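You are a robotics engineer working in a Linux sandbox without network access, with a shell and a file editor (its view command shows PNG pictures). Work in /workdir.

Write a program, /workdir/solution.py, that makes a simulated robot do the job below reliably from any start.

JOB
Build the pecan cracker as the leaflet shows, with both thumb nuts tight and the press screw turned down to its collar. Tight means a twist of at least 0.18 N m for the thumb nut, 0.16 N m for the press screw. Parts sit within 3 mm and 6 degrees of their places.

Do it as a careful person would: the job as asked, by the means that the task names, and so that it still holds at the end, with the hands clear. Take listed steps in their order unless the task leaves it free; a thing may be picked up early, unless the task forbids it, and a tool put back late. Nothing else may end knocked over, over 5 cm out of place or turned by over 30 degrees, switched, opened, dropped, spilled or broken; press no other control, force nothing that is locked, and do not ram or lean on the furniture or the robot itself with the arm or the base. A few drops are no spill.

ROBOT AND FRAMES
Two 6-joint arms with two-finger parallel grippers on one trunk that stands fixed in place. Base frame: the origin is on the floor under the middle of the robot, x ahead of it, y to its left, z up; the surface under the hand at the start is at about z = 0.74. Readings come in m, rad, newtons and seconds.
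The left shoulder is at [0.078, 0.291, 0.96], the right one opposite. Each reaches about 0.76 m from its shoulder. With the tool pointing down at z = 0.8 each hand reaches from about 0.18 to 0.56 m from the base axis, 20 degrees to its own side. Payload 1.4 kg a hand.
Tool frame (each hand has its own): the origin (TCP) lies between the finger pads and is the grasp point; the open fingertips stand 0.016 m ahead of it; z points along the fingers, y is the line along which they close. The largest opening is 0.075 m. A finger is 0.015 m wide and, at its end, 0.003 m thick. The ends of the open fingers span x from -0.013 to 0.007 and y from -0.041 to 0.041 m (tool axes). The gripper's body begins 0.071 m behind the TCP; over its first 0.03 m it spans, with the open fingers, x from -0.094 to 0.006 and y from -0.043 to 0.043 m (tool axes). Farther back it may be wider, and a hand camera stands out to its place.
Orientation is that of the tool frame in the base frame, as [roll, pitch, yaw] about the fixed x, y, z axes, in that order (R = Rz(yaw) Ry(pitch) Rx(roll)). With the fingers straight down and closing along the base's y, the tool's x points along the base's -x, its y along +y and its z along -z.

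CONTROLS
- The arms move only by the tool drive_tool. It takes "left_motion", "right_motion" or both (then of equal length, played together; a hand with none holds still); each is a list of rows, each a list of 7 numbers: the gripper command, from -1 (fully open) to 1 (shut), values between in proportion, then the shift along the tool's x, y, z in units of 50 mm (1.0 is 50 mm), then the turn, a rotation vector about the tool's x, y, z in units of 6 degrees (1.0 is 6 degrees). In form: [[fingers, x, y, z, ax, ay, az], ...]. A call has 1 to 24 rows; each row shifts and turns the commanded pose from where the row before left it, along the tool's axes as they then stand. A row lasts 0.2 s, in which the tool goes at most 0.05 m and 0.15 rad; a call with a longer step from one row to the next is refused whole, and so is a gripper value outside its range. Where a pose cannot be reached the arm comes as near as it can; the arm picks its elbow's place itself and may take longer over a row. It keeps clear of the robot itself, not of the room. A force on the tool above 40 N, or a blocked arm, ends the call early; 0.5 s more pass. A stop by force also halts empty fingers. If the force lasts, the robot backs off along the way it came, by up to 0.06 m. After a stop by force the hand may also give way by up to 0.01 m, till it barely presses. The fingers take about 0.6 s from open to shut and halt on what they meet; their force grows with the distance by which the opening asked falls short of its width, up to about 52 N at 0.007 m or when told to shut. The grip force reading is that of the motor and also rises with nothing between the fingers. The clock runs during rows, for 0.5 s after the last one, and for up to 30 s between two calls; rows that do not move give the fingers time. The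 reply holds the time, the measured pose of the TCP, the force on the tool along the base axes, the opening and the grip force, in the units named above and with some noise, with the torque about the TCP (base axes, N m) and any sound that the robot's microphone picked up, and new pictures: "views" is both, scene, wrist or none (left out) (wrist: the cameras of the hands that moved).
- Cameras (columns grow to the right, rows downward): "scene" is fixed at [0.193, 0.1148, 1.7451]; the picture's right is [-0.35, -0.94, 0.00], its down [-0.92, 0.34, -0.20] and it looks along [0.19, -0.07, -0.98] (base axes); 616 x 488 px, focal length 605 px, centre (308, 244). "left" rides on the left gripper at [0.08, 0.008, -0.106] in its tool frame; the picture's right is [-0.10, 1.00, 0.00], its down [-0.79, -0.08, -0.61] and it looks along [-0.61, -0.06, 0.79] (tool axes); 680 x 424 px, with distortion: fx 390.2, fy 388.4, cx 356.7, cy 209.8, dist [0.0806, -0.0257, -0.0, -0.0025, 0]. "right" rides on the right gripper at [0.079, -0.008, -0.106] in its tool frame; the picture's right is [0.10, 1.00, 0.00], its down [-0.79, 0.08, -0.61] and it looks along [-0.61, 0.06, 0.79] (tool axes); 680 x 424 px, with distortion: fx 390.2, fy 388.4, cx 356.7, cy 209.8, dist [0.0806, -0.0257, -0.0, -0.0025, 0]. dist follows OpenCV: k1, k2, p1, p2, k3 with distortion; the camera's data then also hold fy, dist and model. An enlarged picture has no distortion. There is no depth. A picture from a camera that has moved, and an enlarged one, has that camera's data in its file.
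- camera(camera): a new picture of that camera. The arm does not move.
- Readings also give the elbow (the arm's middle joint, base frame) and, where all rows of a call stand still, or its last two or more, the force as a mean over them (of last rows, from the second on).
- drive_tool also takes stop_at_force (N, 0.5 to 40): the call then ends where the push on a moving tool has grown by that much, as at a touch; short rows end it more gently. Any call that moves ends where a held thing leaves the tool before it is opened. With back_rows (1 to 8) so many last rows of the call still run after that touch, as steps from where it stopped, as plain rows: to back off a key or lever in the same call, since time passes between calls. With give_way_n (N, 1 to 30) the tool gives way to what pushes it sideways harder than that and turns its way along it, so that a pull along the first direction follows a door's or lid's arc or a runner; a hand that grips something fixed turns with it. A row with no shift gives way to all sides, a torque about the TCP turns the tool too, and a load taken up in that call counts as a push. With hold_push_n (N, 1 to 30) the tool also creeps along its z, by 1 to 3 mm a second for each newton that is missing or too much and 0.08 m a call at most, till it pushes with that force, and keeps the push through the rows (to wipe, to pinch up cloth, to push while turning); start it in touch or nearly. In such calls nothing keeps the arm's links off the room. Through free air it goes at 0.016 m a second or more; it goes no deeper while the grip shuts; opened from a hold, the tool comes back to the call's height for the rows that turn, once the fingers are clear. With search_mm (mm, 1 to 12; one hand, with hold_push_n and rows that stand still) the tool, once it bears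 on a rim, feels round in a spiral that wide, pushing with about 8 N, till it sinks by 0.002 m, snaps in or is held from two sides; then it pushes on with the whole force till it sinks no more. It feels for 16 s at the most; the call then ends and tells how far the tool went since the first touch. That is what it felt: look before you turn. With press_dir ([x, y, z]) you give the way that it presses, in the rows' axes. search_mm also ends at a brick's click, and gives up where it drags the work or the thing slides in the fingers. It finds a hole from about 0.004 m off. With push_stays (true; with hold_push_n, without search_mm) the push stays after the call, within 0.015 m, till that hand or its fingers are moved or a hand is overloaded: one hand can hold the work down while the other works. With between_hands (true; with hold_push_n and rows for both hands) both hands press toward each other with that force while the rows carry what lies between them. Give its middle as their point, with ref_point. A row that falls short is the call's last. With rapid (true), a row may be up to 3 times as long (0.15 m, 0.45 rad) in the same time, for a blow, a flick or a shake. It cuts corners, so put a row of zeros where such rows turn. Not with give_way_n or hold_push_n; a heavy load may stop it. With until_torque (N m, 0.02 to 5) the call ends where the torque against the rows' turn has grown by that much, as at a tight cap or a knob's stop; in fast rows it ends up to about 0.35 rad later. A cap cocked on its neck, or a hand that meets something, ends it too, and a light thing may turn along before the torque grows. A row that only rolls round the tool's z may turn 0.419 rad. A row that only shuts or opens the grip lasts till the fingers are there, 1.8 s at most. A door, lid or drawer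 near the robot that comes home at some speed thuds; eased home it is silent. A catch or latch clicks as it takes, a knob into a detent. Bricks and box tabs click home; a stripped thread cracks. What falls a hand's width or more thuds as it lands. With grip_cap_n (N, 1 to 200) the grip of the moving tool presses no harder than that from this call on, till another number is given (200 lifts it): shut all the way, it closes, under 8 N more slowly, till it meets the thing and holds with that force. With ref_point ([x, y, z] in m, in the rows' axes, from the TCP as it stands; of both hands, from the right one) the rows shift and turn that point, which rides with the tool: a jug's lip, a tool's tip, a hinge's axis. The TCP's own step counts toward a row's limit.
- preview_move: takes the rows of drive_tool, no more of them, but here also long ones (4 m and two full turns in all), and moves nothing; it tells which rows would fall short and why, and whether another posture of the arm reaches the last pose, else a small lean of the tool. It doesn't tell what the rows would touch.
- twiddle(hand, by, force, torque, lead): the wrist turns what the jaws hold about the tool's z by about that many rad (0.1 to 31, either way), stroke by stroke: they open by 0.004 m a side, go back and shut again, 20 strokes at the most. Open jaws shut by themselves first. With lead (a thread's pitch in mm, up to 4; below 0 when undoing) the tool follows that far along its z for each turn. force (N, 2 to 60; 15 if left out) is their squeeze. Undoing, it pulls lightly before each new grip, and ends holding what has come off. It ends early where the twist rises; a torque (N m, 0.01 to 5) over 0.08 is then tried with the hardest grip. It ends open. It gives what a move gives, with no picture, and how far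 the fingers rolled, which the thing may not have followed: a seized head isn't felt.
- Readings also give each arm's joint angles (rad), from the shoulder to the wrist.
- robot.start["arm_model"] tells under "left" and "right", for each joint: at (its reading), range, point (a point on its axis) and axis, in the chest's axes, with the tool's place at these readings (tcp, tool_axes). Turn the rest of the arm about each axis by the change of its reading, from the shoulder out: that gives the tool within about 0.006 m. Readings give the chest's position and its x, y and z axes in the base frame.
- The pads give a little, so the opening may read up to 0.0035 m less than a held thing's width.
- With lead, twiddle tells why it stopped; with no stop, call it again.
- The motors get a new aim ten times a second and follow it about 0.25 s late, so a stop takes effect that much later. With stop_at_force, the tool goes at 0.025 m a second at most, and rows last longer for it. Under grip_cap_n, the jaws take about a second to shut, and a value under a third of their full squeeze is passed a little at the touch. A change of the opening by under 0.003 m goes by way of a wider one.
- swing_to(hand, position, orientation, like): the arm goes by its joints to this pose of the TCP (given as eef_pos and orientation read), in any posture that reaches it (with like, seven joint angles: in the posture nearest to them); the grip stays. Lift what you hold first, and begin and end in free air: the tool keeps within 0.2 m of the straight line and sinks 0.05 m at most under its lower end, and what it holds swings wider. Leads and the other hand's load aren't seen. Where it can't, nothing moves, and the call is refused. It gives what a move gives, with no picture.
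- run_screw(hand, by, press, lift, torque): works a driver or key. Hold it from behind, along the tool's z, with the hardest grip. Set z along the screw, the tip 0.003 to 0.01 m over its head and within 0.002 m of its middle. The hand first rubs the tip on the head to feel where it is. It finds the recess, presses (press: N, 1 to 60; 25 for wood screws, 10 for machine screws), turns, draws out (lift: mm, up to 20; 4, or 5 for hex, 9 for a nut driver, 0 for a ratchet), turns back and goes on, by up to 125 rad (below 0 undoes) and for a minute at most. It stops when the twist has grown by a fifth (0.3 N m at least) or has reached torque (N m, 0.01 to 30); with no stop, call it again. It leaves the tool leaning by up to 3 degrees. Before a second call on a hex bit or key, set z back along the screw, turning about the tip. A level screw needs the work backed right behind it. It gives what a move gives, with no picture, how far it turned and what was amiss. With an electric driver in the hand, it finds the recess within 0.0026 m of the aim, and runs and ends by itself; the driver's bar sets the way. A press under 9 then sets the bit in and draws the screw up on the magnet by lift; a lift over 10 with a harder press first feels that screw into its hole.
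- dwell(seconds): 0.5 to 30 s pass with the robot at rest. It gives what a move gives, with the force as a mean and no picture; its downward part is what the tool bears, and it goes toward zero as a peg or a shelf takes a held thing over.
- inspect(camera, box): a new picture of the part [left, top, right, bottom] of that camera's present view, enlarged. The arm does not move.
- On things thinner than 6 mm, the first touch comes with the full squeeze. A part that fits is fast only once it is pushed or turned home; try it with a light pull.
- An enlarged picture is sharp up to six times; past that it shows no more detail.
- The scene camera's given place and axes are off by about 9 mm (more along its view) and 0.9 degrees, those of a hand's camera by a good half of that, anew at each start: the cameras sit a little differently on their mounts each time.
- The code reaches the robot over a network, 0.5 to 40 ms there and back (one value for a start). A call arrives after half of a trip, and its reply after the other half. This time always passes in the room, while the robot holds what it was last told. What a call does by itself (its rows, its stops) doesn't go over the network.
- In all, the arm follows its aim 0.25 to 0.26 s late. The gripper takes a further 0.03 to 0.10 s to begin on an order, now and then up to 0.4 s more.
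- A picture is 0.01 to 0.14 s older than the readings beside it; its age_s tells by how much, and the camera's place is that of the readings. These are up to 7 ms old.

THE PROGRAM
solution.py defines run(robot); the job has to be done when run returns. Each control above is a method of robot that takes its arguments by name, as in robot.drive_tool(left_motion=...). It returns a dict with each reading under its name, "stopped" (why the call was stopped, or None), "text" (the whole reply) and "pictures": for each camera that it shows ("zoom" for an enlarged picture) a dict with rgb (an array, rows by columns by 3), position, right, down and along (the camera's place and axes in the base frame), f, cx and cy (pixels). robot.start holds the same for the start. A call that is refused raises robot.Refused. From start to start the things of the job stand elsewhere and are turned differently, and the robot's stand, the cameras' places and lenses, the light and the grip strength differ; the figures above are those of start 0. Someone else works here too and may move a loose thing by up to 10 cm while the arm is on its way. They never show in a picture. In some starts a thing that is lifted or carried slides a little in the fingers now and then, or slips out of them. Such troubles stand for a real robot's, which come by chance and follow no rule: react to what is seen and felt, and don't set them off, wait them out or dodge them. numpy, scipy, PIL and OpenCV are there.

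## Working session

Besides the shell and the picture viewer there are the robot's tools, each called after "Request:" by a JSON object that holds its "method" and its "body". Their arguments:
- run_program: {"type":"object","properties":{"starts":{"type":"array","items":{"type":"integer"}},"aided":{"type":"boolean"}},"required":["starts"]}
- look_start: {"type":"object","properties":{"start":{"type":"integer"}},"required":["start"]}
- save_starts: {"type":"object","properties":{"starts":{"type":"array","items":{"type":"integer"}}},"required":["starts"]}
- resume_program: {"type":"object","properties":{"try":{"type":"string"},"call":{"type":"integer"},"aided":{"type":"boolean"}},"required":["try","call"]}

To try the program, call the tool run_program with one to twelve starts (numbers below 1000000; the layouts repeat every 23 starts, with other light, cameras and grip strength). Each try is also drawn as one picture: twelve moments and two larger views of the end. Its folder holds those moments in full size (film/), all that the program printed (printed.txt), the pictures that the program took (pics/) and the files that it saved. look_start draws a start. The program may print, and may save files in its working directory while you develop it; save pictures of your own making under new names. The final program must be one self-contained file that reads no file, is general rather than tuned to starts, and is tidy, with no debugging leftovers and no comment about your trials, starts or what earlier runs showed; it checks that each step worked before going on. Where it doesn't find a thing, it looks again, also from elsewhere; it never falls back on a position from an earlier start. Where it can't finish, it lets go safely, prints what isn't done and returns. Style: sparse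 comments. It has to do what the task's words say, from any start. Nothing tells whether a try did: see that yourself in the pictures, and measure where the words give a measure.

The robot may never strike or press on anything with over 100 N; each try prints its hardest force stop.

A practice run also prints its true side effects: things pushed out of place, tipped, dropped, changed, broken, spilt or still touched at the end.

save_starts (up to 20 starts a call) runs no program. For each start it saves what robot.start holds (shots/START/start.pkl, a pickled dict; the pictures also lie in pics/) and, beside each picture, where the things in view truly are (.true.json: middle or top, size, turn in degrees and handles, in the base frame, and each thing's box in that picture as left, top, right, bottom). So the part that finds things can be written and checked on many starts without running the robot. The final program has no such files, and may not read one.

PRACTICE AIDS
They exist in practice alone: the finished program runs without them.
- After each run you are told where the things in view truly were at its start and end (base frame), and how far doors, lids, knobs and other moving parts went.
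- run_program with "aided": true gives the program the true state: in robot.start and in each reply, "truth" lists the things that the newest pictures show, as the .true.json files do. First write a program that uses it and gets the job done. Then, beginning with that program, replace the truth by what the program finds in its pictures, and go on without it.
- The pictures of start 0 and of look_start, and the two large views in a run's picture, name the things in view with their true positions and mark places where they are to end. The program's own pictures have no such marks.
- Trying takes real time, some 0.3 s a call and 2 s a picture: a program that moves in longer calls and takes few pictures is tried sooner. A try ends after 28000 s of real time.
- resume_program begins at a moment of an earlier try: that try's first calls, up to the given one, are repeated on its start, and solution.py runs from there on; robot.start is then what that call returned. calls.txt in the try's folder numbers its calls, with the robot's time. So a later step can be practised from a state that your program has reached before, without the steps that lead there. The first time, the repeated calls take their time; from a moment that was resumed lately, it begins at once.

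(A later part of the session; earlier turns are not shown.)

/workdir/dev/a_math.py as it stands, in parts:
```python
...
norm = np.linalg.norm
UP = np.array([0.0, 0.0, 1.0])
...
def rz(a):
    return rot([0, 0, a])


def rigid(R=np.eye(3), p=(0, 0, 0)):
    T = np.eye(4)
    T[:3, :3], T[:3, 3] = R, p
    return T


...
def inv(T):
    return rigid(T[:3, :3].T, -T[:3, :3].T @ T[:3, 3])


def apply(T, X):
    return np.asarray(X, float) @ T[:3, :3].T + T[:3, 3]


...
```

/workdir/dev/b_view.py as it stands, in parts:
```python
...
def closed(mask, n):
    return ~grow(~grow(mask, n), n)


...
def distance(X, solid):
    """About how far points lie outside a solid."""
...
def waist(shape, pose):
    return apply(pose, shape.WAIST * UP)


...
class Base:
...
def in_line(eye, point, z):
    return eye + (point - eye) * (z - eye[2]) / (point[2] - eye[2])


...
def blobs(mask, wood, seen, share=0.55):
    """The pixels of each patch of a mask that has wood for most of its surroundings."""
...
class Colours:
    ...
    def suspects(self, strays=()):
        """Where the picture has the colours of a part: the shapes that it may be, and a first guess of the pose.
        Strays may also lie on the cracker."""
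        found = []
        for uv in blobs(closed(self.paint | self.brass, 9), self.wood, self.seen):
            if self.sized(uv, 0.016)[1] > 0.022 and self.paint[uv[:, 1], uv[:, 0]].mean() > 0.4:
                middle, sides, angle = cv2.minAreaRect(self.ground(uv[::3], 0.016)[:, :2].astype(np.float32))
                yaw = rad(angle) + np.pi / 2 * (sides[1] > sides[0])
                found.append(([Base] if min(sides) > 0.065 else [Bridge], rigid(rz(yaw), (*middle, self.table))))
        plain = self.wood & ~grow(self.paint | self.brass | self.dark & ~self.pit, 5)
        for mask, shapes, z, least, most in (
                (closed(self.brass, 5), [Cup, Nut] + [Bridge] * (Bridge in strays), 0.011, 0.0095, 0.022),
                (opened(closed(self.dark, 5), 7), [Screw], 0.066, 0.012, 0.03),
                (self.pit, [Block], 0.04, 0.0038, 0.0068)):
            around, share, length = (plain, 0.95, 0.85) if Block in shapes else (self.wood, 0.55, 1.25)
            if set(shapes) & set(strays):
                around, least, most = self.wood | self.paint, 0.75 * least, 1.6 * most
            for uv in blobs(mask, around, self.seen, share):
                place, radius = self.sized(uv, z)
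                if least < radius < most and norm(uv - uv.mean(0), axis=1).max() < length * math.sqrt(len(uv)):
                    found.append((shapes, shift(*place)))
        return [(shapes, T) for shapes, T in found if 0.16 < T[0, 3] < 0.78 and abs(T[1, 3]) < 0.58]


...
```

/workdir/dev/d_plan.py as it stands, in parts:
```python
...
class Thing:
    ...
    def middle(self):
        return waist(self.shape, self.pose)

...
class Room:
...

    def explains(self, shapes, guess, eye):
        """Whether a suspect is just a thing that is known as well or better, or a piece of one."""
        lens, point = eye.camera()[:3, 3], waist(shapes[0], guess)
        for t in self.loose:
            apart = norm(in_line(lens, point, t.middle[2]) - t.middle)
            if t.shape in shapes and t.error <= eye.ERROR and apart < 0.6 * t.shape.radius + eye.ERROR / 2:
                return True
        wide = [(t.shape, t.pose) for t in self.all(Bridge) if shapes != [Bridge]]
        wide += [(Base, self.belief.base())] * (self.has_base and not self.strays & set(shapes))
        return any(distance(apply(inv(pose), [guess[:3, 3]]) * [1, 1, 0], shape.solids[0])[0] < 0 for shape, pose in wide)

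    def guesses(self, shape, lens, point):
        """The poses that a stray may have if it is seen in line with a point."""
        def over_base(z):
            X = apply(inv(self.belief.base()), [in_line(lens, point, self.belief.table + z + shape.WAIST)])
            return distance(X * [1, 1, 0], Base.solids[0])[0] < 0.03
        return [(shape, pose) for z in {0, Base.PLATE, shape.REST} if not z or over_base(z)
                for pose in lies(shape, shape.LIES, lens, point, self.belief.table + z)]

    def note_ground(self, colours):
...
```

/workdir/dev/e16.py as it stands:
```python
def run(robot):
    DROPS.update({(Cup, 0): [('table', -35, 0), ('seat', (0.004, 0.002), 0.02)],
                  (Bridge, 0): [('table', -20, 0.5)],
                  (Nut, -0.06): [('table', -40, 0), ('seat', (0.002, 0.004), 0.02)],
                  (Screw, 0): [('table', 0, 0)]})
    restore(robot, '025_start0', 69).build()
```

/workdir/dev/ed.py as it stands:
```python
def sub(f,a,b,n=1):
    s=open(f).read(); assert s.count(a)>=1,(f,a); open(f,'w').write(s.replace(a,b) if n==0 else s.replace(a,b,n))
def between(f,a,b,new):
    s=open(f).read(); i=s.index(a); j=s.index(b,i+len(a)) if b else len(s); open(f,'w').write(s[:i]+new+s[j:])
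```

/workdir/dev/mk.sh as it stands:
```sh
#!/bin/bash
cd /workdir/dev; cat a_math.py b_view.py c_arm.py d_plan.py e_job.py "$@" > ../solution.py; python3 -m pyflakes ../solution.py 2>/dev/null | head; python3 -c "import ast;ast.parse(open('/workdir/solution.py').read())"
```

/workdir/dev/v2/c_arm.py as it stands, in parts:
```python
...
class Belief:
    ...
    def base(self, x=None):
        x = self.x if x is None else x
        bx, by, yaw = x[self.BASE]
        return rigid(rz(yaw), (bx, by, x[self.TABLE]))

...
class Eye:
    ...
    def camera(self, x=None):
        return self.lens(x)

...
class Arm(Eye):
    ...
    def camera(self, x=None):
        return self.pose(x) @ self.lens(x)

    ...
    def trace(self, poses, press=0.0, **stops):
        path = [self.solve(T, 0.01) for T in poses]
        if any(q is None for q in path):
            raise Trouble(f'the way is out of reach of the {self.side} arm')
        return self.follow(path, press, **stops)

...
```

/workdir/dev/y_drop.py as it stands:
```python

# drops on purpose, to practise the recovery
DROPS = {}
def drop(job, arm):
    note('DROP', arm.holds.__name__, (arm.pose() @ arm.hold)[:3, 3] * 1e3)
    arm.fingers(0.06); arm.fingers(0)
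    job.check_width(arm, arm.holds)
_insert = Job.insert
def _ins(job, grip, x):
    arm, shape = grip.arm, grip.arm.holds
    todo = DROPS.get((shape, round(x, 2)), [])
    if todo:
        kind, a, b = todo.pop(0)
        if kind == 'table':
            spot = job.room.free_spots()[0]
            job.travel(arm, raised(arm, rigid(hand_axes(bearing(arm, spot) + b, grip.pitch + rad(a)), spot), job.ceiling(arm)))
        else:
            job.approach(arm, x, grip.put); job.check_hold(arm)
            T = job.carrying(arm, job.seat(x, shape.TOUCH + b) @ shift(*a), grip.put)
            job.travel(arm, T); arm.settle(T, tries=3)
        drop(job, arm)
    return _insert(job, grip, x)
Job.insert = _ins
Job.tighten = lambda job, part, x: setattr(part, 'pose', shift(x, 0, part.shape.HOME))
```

```bash
cd /workdir/runs; cut -c1-230 027_start0/trace.txt | grep -v "settle\|overlook" | head -70
```

```text
  69 mount Cup 0
  69  KEPT 69
  69  fetch Cup T[468.  98. 758.]
  70   survey scene
  72    exam scene Cup:0.77/120 Nut:0.75/228 Cup:0.95/120 OK [294.27  80.49 734.45] d [ 0.01  0.17 -5.24 -0.04 -0.02  0.  ] | anvil cup err [-1.73 -0.51 -5.55] tilt 0 yaw 0.0
  73    exam scene Screw:0.64/87 Screw:0.24/96 NO [283.56 561.08 739.73] d [ 1.79 14.55  0.04 -0.01 -0.01 52.44] | cracker bridge err [-164.45  235.08   25.23] tilt 0 yaw -23.6
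  73   confirm left Cup[294.27  80.49 734.45] -1.626
  77    exam left Cup:0.95/120 Nut:0.54/209 Cup:0.98/120 OK [293.95  77.56 739.33] d [-0.31 -2.93  4.88 -0.23  0.01 -0.  ] | anvil cup err [-2.04 -3.39 -0.67] tilt 0 yaw -0.0
  77    survey left .
  78     exam left Screw:0.92/156 Screw:0.90/156 OK [279.04  -4.71 746.58] d [ 2.3  12.74  6.9  -0.14 -0.21 -3.27] | press screw err [-1.09  1.39  7.08] tilt 0 yaw -0.3
  80   plan Grip(6.7 left p7 take56 put-6 sw0)
  80   pick Cup[293.96  77.61 739.33] Grip(6.7 left p7 take56 put-6 sw0)
  86    exam left Cup:0.82/120 Cup:0.99/120 OK [294.03  78.78 740.85] d [ 0.07  1.16  1.52 -0.35  0.2   0.  ] | anvil cup err [-1.93 -2.14  0.85] tilt 0 yaw -0.0
  90    exam left Cup:0.86/120 Cup:0.98/120 OK [294.58  78.87 740.83] d [ 0.51  0.01 -0.03 -0.28  0.07 -0.  ] | anvil cup err [-1.41 -2.07  0.83] tilt 0 yaw 0.0
  92    shut 200 0.0272 51.8
  95  DROP Cup [381.41 -60.63 882.21]
  96   SOUND ['heard: thud']
  97  shut 200 0.0 39.6
  97  TROUBLE the anvil cup is not between the fingers
  97 recover left True
  99 recover right True
  99 mount Cup 0
  99  KEPT 99
  99  fetch Cup T[468.  98. 758.]
 101   survey scene
 103    exam scene Cup:0.79/120 Cup:0.78/120 Cup:0.77/120 Cup:0.77/120 Cup:0.93/72 Nut:0.74/211 Cup:0.83/120 OK [ 465.24 -135.03  733.1 ] ax [0. 0. 1.] 31 | anvil cup err [-0.75 -1.99 -6.9 ] tilt 0 yaw -0.0
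 104    exam scene Cup:0.90/120 Cup:0.88/120 Cup:0.88/120 Cup:0.84/120 Cup:0.81/120 Nut:0.83/210 Cup:0.57/120 OK [451.37 327.77 743.51] ax [-0.29 -0.12  0.95] 31 | cracker bridge err [-0.34  0.17  3.86] tilt 0 yaw 0.0
 104   confirm left Cup[451.37 327.77 743.51] 0.420
 107    exam left Cup:1.00/72 Cup:1.00/72 Cup:0.94/72 Cup:0.93/72 Cup:0.67/120 Nut:0.64/211 Cup:0.83/48 OK [438.16 324.25 773.94] ax [ 0.38  0.2  -0.9 ] 31 | cracker bridge err [-4.86  0.9  10.23] tilt 0 yaw -0.0
 107    survey left .
 108     exam left Bridge:0.97/220 Bridge:0.99/220 OK [444.36 326.96 738.14] d [ 0.81  0.66 -1.54  0.14  0.07  0.17] | cracker bridge err [-3.62  0.93 -1.86] tilt 0 yaw -0.6
 109     exam left Cup:1.00/72 Cup:1.00/72 Cup:0.94/72 Cup:0.67/120 Cup:0.64/120 Nut:0.60/208 Cup:0.94/48 OK [437.87 324.35 773.64] ax [ 0.39  0.21 -0.9 ] 31 | cracker bridge err [-5.12  1.02  9.95] tilt 0 yaw -0.0
 109   confirm left Cup[437.87 324.35 773.64] 0.762
 112    exam left Cup:1.00/72 Cup:0.89/72 Cup:0.70/120 Cup:0.67/120 Cup:0.90/48 Nut:0.64/230 Cup:0.78/72 OK [439.03 323.24 773.83] ax [ 0.4   0.16 -0.9 ] 31 | cracker bridge err [-3.81 -0.64 10.09] tilt 0 yaw 0.0
 112    survey left .
 113     exam left Bridge:0.98/214 Bridge:0.98/214 OK [444.65 327.26 738.04] d [ 1.61  0.12 -1.64  0.14  0.07 -0.06] | cracker bridge err [-3.33  1.23 -1.96] tilt 0 yaw -0.7
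 114     exam left Cup:1.00/72 Cup:0.90/72 Cup:0.70/120 Cup:0.67/120 Cup:0.90/48 Nut:0.67/209 Cup:0.75/72 OK [439.41 322.41 774.19] ax [ 0.24  0.36 -0.9 ] 31 | cracker bridge err [-5.49  1.07 10.46] tilt 0 yaw -0.0
 115     exam left Cup:0.51/107 Cup:0.48/65 Cup:0.47/70 Cup:0.42/99 Cup:0.33/55 Nut:0.43/241 Nut:0.15/241 NO [693.54 186.14 739.18] ax [ 0.14 -0.01  0.99] 31 | cracker leaflet err [ -14.23   24.09 -125.41] tilt 0 yaw -1.5
 115   confirm left Cup[439.41 322.41 774.19] 1.106
 118    exam left Cup:1.00/72 Cup:1.00/72 Cup:0.70/120 Cup:0.68/120 Cup:0.90/48 Nut:0.69/235 Cup:0.78/72 OK [443.98 327.55 762.99] ax [ 0.29  0.25 -0.92] 31 | cracker bridge err [-0.23  4.85 -1.  ] tilt 0 yaw 0.0
 118    survey left .
 119     exam left Bridge:0.97/190 Bridge:0.97/191 OK [444.8  327.17 738.05] d [-2.4  13.32 -1.64  0.02  0.06  1.02] | cracker bridge err [-3.19  1.17 -1.95] tilt 0 yaw -0.5
 120     exam left Cup:1.00/72 Cup:1.00/72 Cup:0.71/120 Cup:0.68/120 Cup:0.90/48 Nut:0.75/209 Cup:0.77/48 OK [441.25 322.21 772.16] ax [ 0.29  0.31 -0.9 ] 31 | cracker bridge err [-2.94  0.25  8.41] tilt 0 yaw -0.0
 120   confirm left Cup[441.25 322.21 772.16] 1.105
 123    exam left Cup:1.00/72 Cup:1.00/72 Cup:0.68/120 Cup:0.94/48 Cup:0.92/48 Nut:0.70/224 Cup:0.79/72 OK [443.28 327.01 763.62] ax [ 0.28  0.25 -0.93] 31 | cracker bridge err [-1.05  4.29 -0.42] tilt 0 yaw -0.0
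 123    survey left .
 124     exam left Bridge:0.98/188 Bridge:0.99/187 OK [444.04 327.1  737.91] d [ 0.87  1.82 -1.78  0.04  0.07  0.56] | cracker bridge err [-3.95  1.09 -2.09] tilt 0 yaw -0.5
 125     exam left Cup:1.00/72 Cup:1.00/72 Cup:0.68/120 Cup:0.94/48 Cup:0.92/48 Nut:0.72/208 Cup:0.75/72 OK [443.   327.26 763.31] ax [ 0.28  0.25 -0.93] 31 | cracker bridge err [-1.35  4.51 -0.73] tilt 0 yaw -0.0
 125   confirm left Cup[443.   327.26 763.31] 0.769
 128    exam left Cup:1.00/72 Cup:0.89/72 Cup:0.70/120 Cup:0.90/48 Cup:0.65/120 Nut:0.53/228 Cup:0.74/72 OK [439.71 322.62 774.48] ax [ 0.24  0.36 -0.9 ] 31 | cracker bridge err [-5.11  1.33 10.79] tilt 0 yaw 0.0
 128    survey left .
 129     exam left Bridge:0.97/214 Bridge:0.99/215 OK [444.79 327.21 738.34] d [ 0.69  0.55 -1.35  0.14  0.06  0.54] | cracker bridge err [-3.2   1.18 -1.66] tilt 0 yaw -0.3
 130     exam left Cup:1.00/72 Cup:0.89/72 Cup:0.71/120 Cup:0.85/48 Cup:0.63/120 Nut:0.69/208 Cup:0.90/48 OK [439.5  322.57 774.01] ax [ 0.3   0.32 -0.9 ] 31 | cracker bridge err [-4.56  0.67 10.32] tilt 0 yaw 0.0
 131     exam left Cup:0.59/102 Cup:0.52/61 Cup:0.50/92 Cup:0.39/49 Cup:0.41/70 Nut:0.44/243 Nut:0.24/241 NO [694.01 185.76 739.53] ax [0.16 0.03 0.99] 31 | cracker leaflet err [ -13.63   24.03 -125.09] tilt 0 yaw 6.2
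 131   confirm left Cup[439.5  322.57 774.01] 1.106
 134    exam left Cup:1.00/72 Cup:1.00/72 Cup:0.92/72 Cup:0.72/120 Cup:0.71/120 Nut:0.68/225 Cup:0.78/72 OK [445.23 327.23 764.3 ] ax [ 0.29  0.25 -0.92] 31 | cracker bridge err [1.02 4.49 0.3 ] tilt 0 yaw 0.0
 134    survey left .
 135     exam left Bridge:0.96/188 Bridge:0.97/190 OK [446.34 327.07 738.93] d [-2.27 14.61 -0.75  0.04  0.    0.61] | cracker bridge err [-1.66  1.06 -1.07] tilt 0 yaw -0.7
 136     exam left Cup:1.00/72 Cup:1.00/72 Cup:0.92/72 Cup:0.72/120 Cup:0.72/120 Nut:0.74/208 Cup:0.79/72 OK [442.44 320.51 776.66] ax [ 0.12  0.4  -0.91] 31 | cracker bridge err [-4.01 -0.3  12.85] tilt 0 yaw 0.0
 136   confirm left Cup[442.44 320.51 776.66] 1.275
 139    exam left Cup:1.00/72 Cup:1.00/72 Cup:0.90/72 Cup:0.71/120 Cup:0.69/120 Nut:0.72/231 Cup:0.78/72 OK [444.05 325.52 765.63] ax [ 0.11  0.27 -0.96] 31 | cracker bridge err [-2.57  2.99  1.17] tilt 0 yaw -0.0
 139    survey left .
 140     exam left Bridge:0.94/174 Bridge:0.96/175 OK [445.02 327.32 738.29] d [-1.66  7.35 -1.39  0.01  0.05  1.02] | cracker bridge err [-2.97  1.32 -1.71] tilt 0 yaw -0.6
 141     exam left Cup:1.00/72 Cup:1.00/72 Cup:0.89/72 Cup:0.71/120 Cup:0.69/120 Nut:0.74/207 Cup:0.76/72 OK [441.78 320.42 775.26] ax [ 0.25  0.37 -0.89] 31 | cracker bridge err [-2.96 -0.71 11.65] tilt 0 yaw 0.0
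 141   confirm left Cup[441.78 320.42 775.26] 1.100
 144    exam left Cup:1.00/72 Cup:1.00/72 Cup:0.73/120 Cup:0.71/120 Cup:0.69/120 Nut:0.74/235 Cup:0.75/72 OK [443.82 326.87 763.95] ax [ 0.28  0.25 -0.93] 31 | cracker bridge err [-0.51  4.16 -0.09] tilt 0 yaw 0.0
 144    survey left .
 145     exam left Bridge:0.95/188 Bridge:0.97/188 OK [444.66 327.05 738.04] d [-2.65 13.03 -1.64  0.05  0.06  1.47] | cracker bridge err [-3.32  1.04 -1.96] tilt 0 yaw -0.1
 146     exam left Cup:1.00/72 Cup:1.00/72 Cup:0.73/120 Cup:0.71/120 Cup:0.92/48 Nut:0.74/207 Cup:0.75/72 OK [443.47 327.19 763.63] ax [ 0.28  0.25 -0.93] 31 | cracker bridge err [-0.86  4.44 -0.41] tilt 0 yaw 0.0
 146   TROUBLE no grip on the anvil cup leads to its place
```

```bash
cd /workdir/dev; python3 - <<'E'
from ed import *
f='b_view.py'
sub(f,"        found = []\n        for uv in blobs(closed(self.paint","        found, brass = [], closed(self.brass, 5)\n        for uv in blobs(closed(self.paint")
sub(f,'''                found.append(([Base] if min(sides) > 0.065 else [Bridge], rigid(rz(yaw), (*middle, self.table))))
''','''                found.append(([Base] if min(sides) > 0.065 else [Bridge], rigid(rz(yaw), (*middle, self.table))))
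                brass[uv[:, 1], uv[:, 0]] &= min(sides) > 0.05
''')
sub(f,"(closed(self.brass, 5), [Cup, Nut] +","(brass, [Cup, Nut] +")
f='d_plan.py'
between(f,'    def explains(self','    def guesses(','''    def explains(self, shapes, guess, eye):
        """Whether a suspect is just a thing that is known as well or better, a piece of one, or print on the leaflet."""
        lens, point = eye.camera()[:3, 3], waist(shapes[0], guess)
        for t in self.loose:
            apart = norm(in_line(lens, point, t.middle[2]) - t.middle)
            if t.shape in shapes and t.error <= eye.ERROR and apart < 0.6 * t.shape.radius + eye.ERROR / 2:
                return True
            if t.shape is Bridge and Nut in shapes and apart < 0.02:
                return True
        if self.strays & set(shapes):
            return point[0] > np.interp(point[1], self.YS, self.wall) + 0.02
        return self.has_base and self.off_base(point) < 0

    def off_base(self, point):
        return distance(apply(inv(self.belief.base()), [point]) * [1, 1, 0] + 0.008 * UP, Base.solids[0])[0]

''')
between(f,'        def over_base(z):','                for pose in lies','''        return [(shape, pose) for z in {0, Base.PLATE, shape.REST}
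                if not z or self.off_base(in_line(lens, point, self.belief.table + z + shape.WAIST)) < 0.03
''')
E
./mk.sh x_dev.py y_drop.py e16.py; sed -n '/def guesses/,/^$/p' d_plan.py
```

```text
    def guesses(self, shape, lens, point):
        """The poses that a stray may have if it is seen in line with a point."""
        return [(shape, pose) for z in {0, Base.PLATE, shape.REST}
                if not z or self.off_base(in_line(lens, point, self.belief.table + z + shape.WAIST)) < 0.03
                for pose in lies(shape, shape.LIES, lens, point, self.belief.table + z)]
```

Request:
{"method": "resume_program", "body": {"try": "025_start0", "call": 69, "aided": true}}

```text
start 0: the program ran to its end; ended at 1284 s after 606 calls; force stops 0; side effects: cracker anvil was dropped, not set down; cracker bridge was dropped, not set down; cracker nut was dropped, not set down; picture: runs/028_start0/film.png
truly, at the start (base frame, m): cracker base middle [0.471, 0.098, 0.798], turned -101.0 degrees; anvil cup middle [0.337, 0.141, 0.753], turned 105.0 degrees; cracker bridge middle [0.448, 0.326, 0.752], turned 106.0 degrees; thumb nut middle [0.237, -0.135, 0.748], turned -167.0 degrees; thumb nut middle [0.29, -0.171, 0.748], turned -50.0 degrees; press screw middle [0.28, -0.006, 0.777], turned 147.0 degrees; oak block middle [0.405, -0.19, 0.76], turned -90.0 degrees; cracker leaflet middle [0.709, 0.162, 0.873], turned -96.0 degrees
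truly, at the end (base frame, m): cracker base middle [0.471, 0.098, 0.798], turned -101.0 degrees; anvil cup middle [0.471, 0.098, 0.771], turned -130.0 degrees; cracker bridge middle [0.472, 0.097, 0.843], turned 79.0 degrees; thumb nut middle [0.338, 0.263, 0.754], turned 31.0 degrees; thumb nut middle [0.46, 0.039, 0.862], turned -101.0 degrees; press screw middle [0.28, -0.006, 0.777], turned 147.0 degrees; oak block middle [0.405, -0.19, 0.76], turned -90.0 degrees
Setback: the anvil cup is not between the fingers
Setback: the anvil cup is not between the fingers
Setback: the anvil cup is not between the fingers
Setback: the anvil cup is not between the fingers
Setback: the bridge is not between the fingers
Setback: the thumb nut is not between the fingers
Setback: the thumb nut is not between the fingers
Setback: the thread of the thumb nut has not taken
Setback: the thread of the thumb nut has not taken
Setback: the thread of the thumb nut has not taken
Setback: the thumb nut is out of reach
Setback: the fingers do not get round the thumb nut
Setback: the thumb nut is not where it was
Not done: the second thumb nut tight, the press screw down to its collar
```

```bash
cd /workdir/runs; cat > /workdir/dev/tr.sh <<'E'
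#!/bin/bash
# tr.sh RUN from to [extra exclusion]
awk -v a=$2 -v b=$3 '$1>=a && $1<=b' /workdir/runs/$1*/trace.txt | grep -v "settle\|overlook\|KEPT\|recover\|survey${4:+\|$4}" | sed -E 's/( [A-Za-z]+:[0-9.]+\/[0-9]+){3,}( [A-Za-z]+:[0-9.]+\/[0-9]+)/ ..\2/; s/ +/ /g; s/lag \[[^]]*\]//' | cut -c1-190
E
chmod +x /workdir/dev/tr.sh; /workdir/dev/tr.sh 028_start0 97 420 'sight\|trace\|let_go'
```

```text
 97 shut 200 0.0001 39.6
 97 TROUBLE the anvil cup is not between the fingers
 99 mount Cup 0
 99 fetch Cup T[468. 98. 758.]
 103 exam scene .. Cup:0.66/86 OK [400.08 -67.31 752.31] ax [ 0.94 -0.35 0.01] 31 | anvil cup err [-1.74 -0.84 -1.54] tilt 90 yaw 0.0
 103 confirm right Cup[400.08 -67.31 752.31] -0.447
 106 exam right .. Cup:0.93/72 OK [401.79 -66.97 750.76] ax [ 0.94 -0.35 -0.01] 31 | anvil cup err [-0.04 -0.55 -3.37] tilt 90 yaw 0.0
 106 exam right Cup nothing 0.35 [552.32 136.78 739.68]
 107 plan Grip(7.1 right p-24 take-26 put-26 sw0)
 107 pick Cup[401.79 -66.97 750.76] Grip(7.1 right p-24 take-26 put-26 sw0)
 112 exam right Cup:0.85/91 Cup:0.91/89 OK [396.74 -66.47 750.23] d [-5.05 0.5 -0.53 0.01 0.01 0.16] | anvil cup err [-5.08 -0.01 -3.91] tilt 90 yaw -0.0
 117 exam right Cup:1.00/77 Cup:0.88/83 OK [396.99 -66.34 750.52] d [ 0.25 0.14 0.29 -0.04 -0.11 -0.01] | anvil cup err [-4.83 0.12 -3.59] tilt 90 yaw -0.0
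 121 shut 200 0.0269 52.0
 122 set_aside right
 122 place T[300. 216. 744.] tilt 16
 128 exam right Cup:0.77/57 Cup:0.87/61 OK [294. 207.07 749.55] d [-1.54 -0.24 -0.38 2.19 4.34 -1.46] | anvil cup err [-4.94 3.71 1.99] tilt 17 yaw -0.0
 136 sink [ 86.26 186.83 5.06 7.92 15.51] h82  F [-2.1, -4.6, 5.6] T [-0.11, 0.03, 0.0] w 26.9/52.0
 139 confirm left Cup[301.8 218.19 744.75] -1.548
 146 exam left .. Cup:0.98/120 OK [304.58 215.21 737.44] ax [ 0. -0. 1.] 31 | anvil cup err [-2.42 -0.83 -2.56] tilt 0 yaw -0.0
 148 plan Grip(6.0 left p7 take-59 put-6 sw0)
 148 pick Cup[304.58 215.17 737.44] Grip(6.0 left p7 take-59 put-6 sw0)
 153 exam left Cup:0.90/120 Cup:0.99/120 OK [304.5 214.04 739.43] d [-0.08 -1.12 1.99 0.05 0. -0. ] | anvil cup err [-2.5 -1.97 -0.57] tilt 0 yaw 0.0
 156 exam left Cup:0.88/120 Cup:0.98/120 OK [304.77 213.25 739.31] d [ 0.27 -0.78 -0.11 0.09 -0.08 0. ] | anvil cup err [-2.24 -2.77 -0.69] tilt 0 yaw -0.0
 158 shut 200 0.0269 51.8
 164 exam left Cup:0.92/91 Cup:0.98/91 OK [438.19 99.15 891.75] d [ 0.33 -0.3 0.38 0.13 -0.16 -0.02] | anvil cup err [-1.23 -0.1 -1.34] tilt 7 yaw -0.0
 169 DROP Cup [467. 102.2 783.85]
 171 shut 200 0.0 39.7
 171 TROUBLE the anvil cup is not between the fingers
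 174 mount Cup 0
 174 fetch Cup T[469. 98. 758.]
 177 exam scene .. Cup:0.88/113 OK [469.64 101.56 750.11] ax [ 0.18 -0.31 0.93] 61 | anvil cup err [ 1.04 -0.46 -12.76] tilt 21 yaw 0.0
 178 exam scene Screw:0.59/124 Screw:0.37/147 NO [ 686.23 -223.77 739.01] d [-4.37 14.16 -0.52 -0.06 0.05 -3.08] | oak block err [281.27 -33.74 16.51] tilt 0 yaw -3.1
 178 confirm left Cup[469.64 101.56 750.11] -0.451
 181 exam left .. Cup:0.95/120 OK [467.63 100.58 759.65] ax [ 0.19 -0.31 0.93] 61 | anvil cup err [-0.9 -1.5 -3.26] tilt 21 yaw 0.0
 182 plan Grip(12.5 left p24 take-96 put-96 sw0)
 182 pick Cup[467.63 100.58 759.65] Grip(12.5 left p24 take-96 put-96 sw0)
 186 exam left Cup:0.89/120 Cup:0.97/120 OK [464.8 99.67 759.51] d [-2.83 -0.92 -0.14 -0.47 0.12 0.14] | anvil cup err [-3.69 -2.31 -3.37] tilt 21 yaw -0.0
 193 shut 200 0.0415 51.9
 193 TROUBLE the anvil cup is not between the fingers
 196 mount Cup 0
 196 fetch Cup T[469. 98. 758.]
 200 exam scene .. Cup:0.85/114 OK [469.44 101.51 750.99] ax [ 0.18 -0.31 0.94] 61 | anvil cup err [ 0.76 -0.46 -11.85] tilt 21 yaw 0.0
 200 confirm left Cup[469.44 101.51 750.99] -0.452
 203 exam left .. Cup:0.95/120 OK [467.15 101.28 759.27] ax [ 0.19 -0.31 0.93] 61 | anvil cup err [-1.36 -0.81 -3.65] tilt 21 yaw -0.0
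 204 plan Grip(12.6 left p24 take-96 put-96 sw0)
 204 pick Cup[467.15 101.28 759.27] Grip(12.6 left p24 take-96 put-96 sw0)
 208 exam left Cup:0.85/120 Cup:0.98/120 OK [465.01 100.09 759.49] d [-2.14 -1.18 0.22 -0.43 -0.03 0.08] | anvil cup err [-3.51 -1.9 -3.39] tilt 21 yaw -0.0
 213 shut 200 0.0415 52.1
 213 TROUBLE the anvil cup is not between the fingers
 216 mount Cup 0
 216 fetch Cup T[469. 98. 758.]
 220 exam scene .. Cup:0.75/120 OK [467.27 101.43 759.97] ax [ 0.14 -0.29 0.95] 61 | anvil cup err [-1.89 -0.28 -2.71] tilt 21 yaw -0.0
 220 confirm left Cup[467.27 101.43 759.97] -1.675
 224 exam left .. Cup:0.97/120 OK [465.74 100.57 759.59] ax [ 0.19 -0.31 0.93] 61 | anvil cup err [-2.8 -1.41 -3.28] tilt 21 yaw 0.0
 225 plan Grip(12.4 left p24 take-96 put-96 sw0)
 225 pick Cup[465.74 100.57 759.59] Grip(12.4 left p24 take-96 put-96 sw0)
 229 exam left Cup:0.89/120 Cup:0.96/120 OK [465.54 99.65 759.59] d [-0.2 -0.92 -0. -0. -0.04 -0.01] | anvil cup err [-3.01 -2.34 -3.28] tilt 21 yaw -0.0
 234 shut 200 0.0269 51.8
 235 set_aside left
 235 place T[297. 219. 743.] tilt 13
 240 exam left Cup:0.43/86 Cup:0.60/86 OK [293.76 221.26 761.69] d [ 1.43 0.56 1.55 -0.25 -1.08 0.15] | anvil cup err [-2.61 4.46 0.37] tilt 10 yaw 0.0
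 245 sink [ 86.22 191.44 3.28 5.5 12.41] h-74  F [-2.3, 1.5, 6.8] T [0.07, 0.06, 0.01] w 26.9/51.8
 248 confirm left Cup[297.54 219.19 742.81] 0.370
 253 exam left .. Cup:0.97/120 OK [300.93 216.37 737.54] ax [ 0.01 -0. 1. ] 31 | anvil cup err [-0.98 0.35 -2.46] tilt 0 yaw 0.0
 255 plan Grip(6.0 left p7 take-59 put-6 sw0)
 255 pick Cup[301.02 216.35 737.54] Grip(6.0 left p7 take-59 put-6 sw0)
 260 exam left Cup:0.93/120 Cup:0.98/120 OK [300.24 214.19 739.46] d [-0.78 -2.16 1.92 0.1 -0. 0. ] | anvil cup err [-1.76 -1.84 -0.54] tilt 0 yaw 0.0
 264 exam left Cup:0.89/120 Cup:0.99/120 OK [299.86 213.5 739.65] d [-0.37 -0.67 0.2 0.05 -0.04 0. ] | anvil cup err [-2.15 -2.52 -0.35] tilt 0 yaw 0.0
 267 shut 200 0.027 51.8
 268 insert Grip(6.0 left p7 take-59 put-6 sw0) 0
 273 exam left Cup:0.92/90 Cup:0.96/90 OK [440.79 99.78 892.92] d [ 0.46 0.33 -0.05 0.03 -0.17 -0.01] | anvil cup err [-1.68 -0.36 -1.17] tilt 7 yaw 0.0
 279 exam left Cup:0.86/91 Cup:1.00/90 OK [467.57 96.68 771.09] d [-0.28 -0.01 0.19 -0.11 0.22 0. ] | anvil cup err [-3.38 -2.31 -1.91] tilt 0 yaw 0.0
 287 sink [ 0.42 0.78 22.17 0.6 0.18] h-6  F [-4.1, 1.8, 1.7] T [0.06, 0.04, 0.0] w 27.0/52.3
 291 check_seat left Cup[ 0. 0. 18.]
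 295 exam left Cup:0.69/120 Cup:0.69/120 OK [469.06 97.6 758.51] d [ 0.15 0.34 0.91 -0.6 0.51 -0. ] | anvil cup err [-1.82 -0.26 0.51] tilt 0 yaw -0.0
 295 inspect model [ 0. 0. 18.] seen [ 0.36 -0.08 18.91 0.38 0.69 -0. ]
 295 mount Bridge 0
 295 fetch Bridge T[469. 97. 830.]
 295 confirm left Bridge[445.83 321.89 738.98] 0.231
 298 exam left Bridge:0.99/220 Bridge:0.99/220 OK [445.16 327.79 737.68] d [-0.67 5.91 -1.3 0.15 0.06 0.09] | cracker bridge err [-2.83 1.76 -2.32] tilt 0 yaw -0.5
 300 plan Grip(1.2 left p14 take14 put-13 sw0)
 300 pick Bridge[445.17 327.76 737.68] Grip(1.2 left p14 take14 put-13 sw0)
 305 exam left Bridge:0.87/213 Bridge:0.83/213 OK [444.6 327.49 738.01] d [-0.58 -0.27 0.33 0.21 0.12 -0.04] | cracker bridge err [-3.38 1.44 -1.99] tilt 0 yaw -0.5
 308 exam left Bridge:0.89/208 Bridge:0.87/208 OK [445.28 327.15 737.85] d [ 0.66 -0.3 -0.16 0.42 0.31 0.27] | cracker bridge err [-2.66 1.06 -2.15] tilt 0 yaw -0.2
 311 shut 200 0.0283 51.8
 314 DROP Bridge [376.97 -60.7 880.14]
 315 SOUND ['heard: thud']
 316 shut 200 0.0001 39.8
 316 TROUBLE the bridge is not between the fingers
 318 mount Bridge 0
 318 fetch Bridge T[469. 97. 830.]
 322 exam scene .. Bridge:0.97/228 OK [380.33 -61.48 738.95] ax [ 0. -0. 1.] 73 | cracker bridge err [-1.63 -0.5 -1.05] tilt 0 yaw -0.2
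 323 exam scene Screw:0.52/145 Screw:0.39/141 NO [ 665.8 -223.92 739.64] d [-13.72 14.26 0.04 0.07 -0.07 5.26] | oak block err [260.75 -33.97 17.14] tilt 0 yaw 5.3
 323 confirm left Bridge[380.37 -61.5 738.95] -0.322
 327 exam left .. Bridge:0.95/220 OK [380.6 -63.35 742.22] ax [0. 0.01 1. ] 72 | cracker bridge err [-1.38 -2.28 2.22] tilt 0 yaw -0.3
 329 plan Grip(2.1 left p7 take-19 put351 sw0)
 329 pick Bridge[380.62 -63.28 742.22] Grip(2.1 left p7 take-19 put351 sw0)
 334 exam left Bridge:0.95/213 Bridge:0.94/214 OK [380.16 -61.89 740.36] d [-0.46 1.39 -1.86 0.01 0.05 0.36] | cracker bridge err [-1.83 -0.89 0.36] tilt 0 yaw 0.1
 338 exam left Bridge:0.89/209 Bridge:0.92/209 OK [379.69 -63.63 741.82] d [-0.47 -1.74 1.46 -0.06 0.04 -0.04] | cracker bridge err [-2.3 -2.62 1.82] tilt 0 yaw 0.0
 340 shut 200 0.0282 51.6
 341 insert Grip(2.1 left p7 take-19 put351 sw0) 0
 346 exam left Bridge:0.82/196 Bridge:0.82/196 OK [438.58 98.53 892.67] d [-0.09 -0.44 0.2 -0.26 0.52 -0.12] | cracker bridge err [-1.96 0.33 -1.42] tilt 6 yaw -0.1
 352 exam left Bridge:0.84/196 Bridge:0.87/197 OK [467.17 96. 856.44] d [ 0.15 -0.06 0.03 -0.27 -0.43 -0.11] | cracker bridge err [-1.76 0. -0.56] tilt 0 yaw -0.3
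 358 sink [ 0.06 0.87 112.36 0.92 0.73] h-8  F [-1.4, 0.0, 0.3] T [0.03, 0.02, 0.03] w 28.2/52.3
 362 check_seat left Bridge[ 0. 0. 90.5]
 366 exam left Bridge:0.85/172 Bridge:0.81/183 OK [468.16 97.68 830.1 ] d [-0.56 0.25 -0.13 0.15 0.47 -0.08] | cracker bridge err [-2.74 -0.35 -0.91] tilt 0 yaw -0.3
 366 inspect model [ 0. 0. 90.5] seen [ 0.13 0.6 90.37 0.49 -0.06 -0.08]
 366 mount Nut -0.060
 366 fetch Nut T[457. 39. 853.]
 366 confirm left Nut[ 283.03 -175.91 739.61] -1.132
 369 exam left Nut:0.89/209 Nut:0.93/207 OK [ 286.71 -175.64 746.71] d [ 3.68 0.27 7.1 -0.01 0.05 0.68] | thumb nut err [-3.28 -4.64 7.21] tilt 0 yaw 2.1
 371 plan Grip(4.2 left p14 take-55 put57 sw180)
 371 pick Nut[ 286.72 -175.64 746.71] Grip(4.2 left p14 take-55 put57 sw180)
 376 exam left Nut:0.74/207 Nut:0.95/207 OK [ 287.87 -172.85 746.09] d [ 1.15 2.79 -0.62 0.04 0.05 15.2 ] | thumb nut err [-2.12 -1.85 6.59] tilt 0 yaw 2.3
 380 exam left Nut:0.72/206 Nut:0.82/208 OK [ 285.7 -175.6 744.71] d [-2.18 -2.75 -1.38 -0.02 -0.01 14.43] | thumb nut err [-4.3 -4.6 5.21] tilt 0 yaw 1.7
 383 shut 200 0.0269 52.2
 387 DROP Nut [380.34 -62.27 888.95]
 388 SOUND ['heard: thud']
 389 shut 200 0.0001 39.2
 389 TROUBLE the thumb nut is not between the fingers
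 391 mount Nut -0.060
 391 fetch Nut T[457. 39. 853.]
 391 confirm left Nut[ 231.08 -137.15 741.38] -1.547
 394 exam left .. Nut:0.95/212 OK [ 233.31 -138.92 745.39] ax [0. 0.04 1. ] 30 | thumb nut err [-3.65 -3.59 5.88] tilt 0 yaw 2.0
 396 plan Grip(4.3 left p7 take-88 put57 sw180)
 396 pick Nut[ 233.35 -138.53 745.38] Grip(4.3 left p7 take-88 put57 sw180)
 401 exam left Nut:0.83/206 Nut:0.95/206 OK [ 232.81 -139.12 745.76] d [-0.55 -0.59 0.38 -0.08 0.09 0.17] | thumb nut err [-4.18 -4.11 6.26] tilt 0 yaw 2.1
 404 exam left Nut:0.78/206 Nut:0.94/206 OK [ 233.05 -138.84 746.11] d [ 0.22 0.26 0.35 -0.09 0.08 -0. ] | thumb nut err [-3.94 -3.83 6.61] tilt 0 yaw 2.1
 407 shut 200 0.0264 52.1
 414 exam left Nut:0.87/171 Nut:0.98/171 OK [464.05 62.22 896.63] d [ 0.64 0.81 -0.75 1.21 -0.97 0.44] | thumb nut err [-1.84 0.06 -1.14] tilt 15 yaw 1.5
 417 DROP Nut [454.49 41.07 877.02]
 418 SOUND ['heard: thud']
 419 shut 200 0.0 40.3
 419 TROUBLE the thumb nut is not between the fingers
```

```bash
cd /workdir; ls; ls dev; wc -l dev/a_math.py dev/b_view.py dev/c_arm.py dev/d_plan.py dev/e_job.py; cat dev/mk.sh
```

```text
dev
pics
runs
shots
solution.py
start0
a_math.py
b_view.py
b_view_v1.py
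c_arm.py
cal.pkl
d_plan.py
data.py
dbg.py
e1.py
e10.py
e11.py
e12.py
e13.py
e14.py
e15.py
e16.py
e2.py
e3.py
e4.py
e5.py
e6.py
e7.py
e8.py
e9.py
e_job.py
ed.py
ex.py
kin0.py
lay.py
layouts.pkl
ld.py
lib0.py
lib1.py
mk.sh
mont.py
old_b_view.py
old_c_arm.py
plot.py
t1.py
t10.py
t11.py
t12.py
t13.py
t14.py
t15.py
t16.py
t17.py
t18.py
t19.py
t2.py
t20.py
t21.py
t22.py
t23.py
t24.py
t25.py
t26.py
t27.py
t28.py
t29.py
t3.py
t30.py
t31.py
t32.py
t33.py
t34.py
t35.py
t36.py
t37.py
t38.py
t4.py
t40.py
t5.py
t6.py
t7.py
t8.py
t9.py
tr.sh
v1
v2
vis0.py
ws.py
x_dev.py
y_drop.py
y_exp.py
  155 dev/a_math.py
  570 dev/b_view.py
  362 dev/c_arm.py
  310 dev/d_plan.py
  524 dev/e_job.py
 1921 total
#!/bin/bash
cd /workdir/dev; cat a_math.py b_view.py c_arm.py d_plan.py e_job.py "$@" > ../solution.py; python3 -m pyflakes ../solution.py 2>/dev/null | head; python3 -c "import ast;ast.parse(open('/workdir/solution.py').read())"
```

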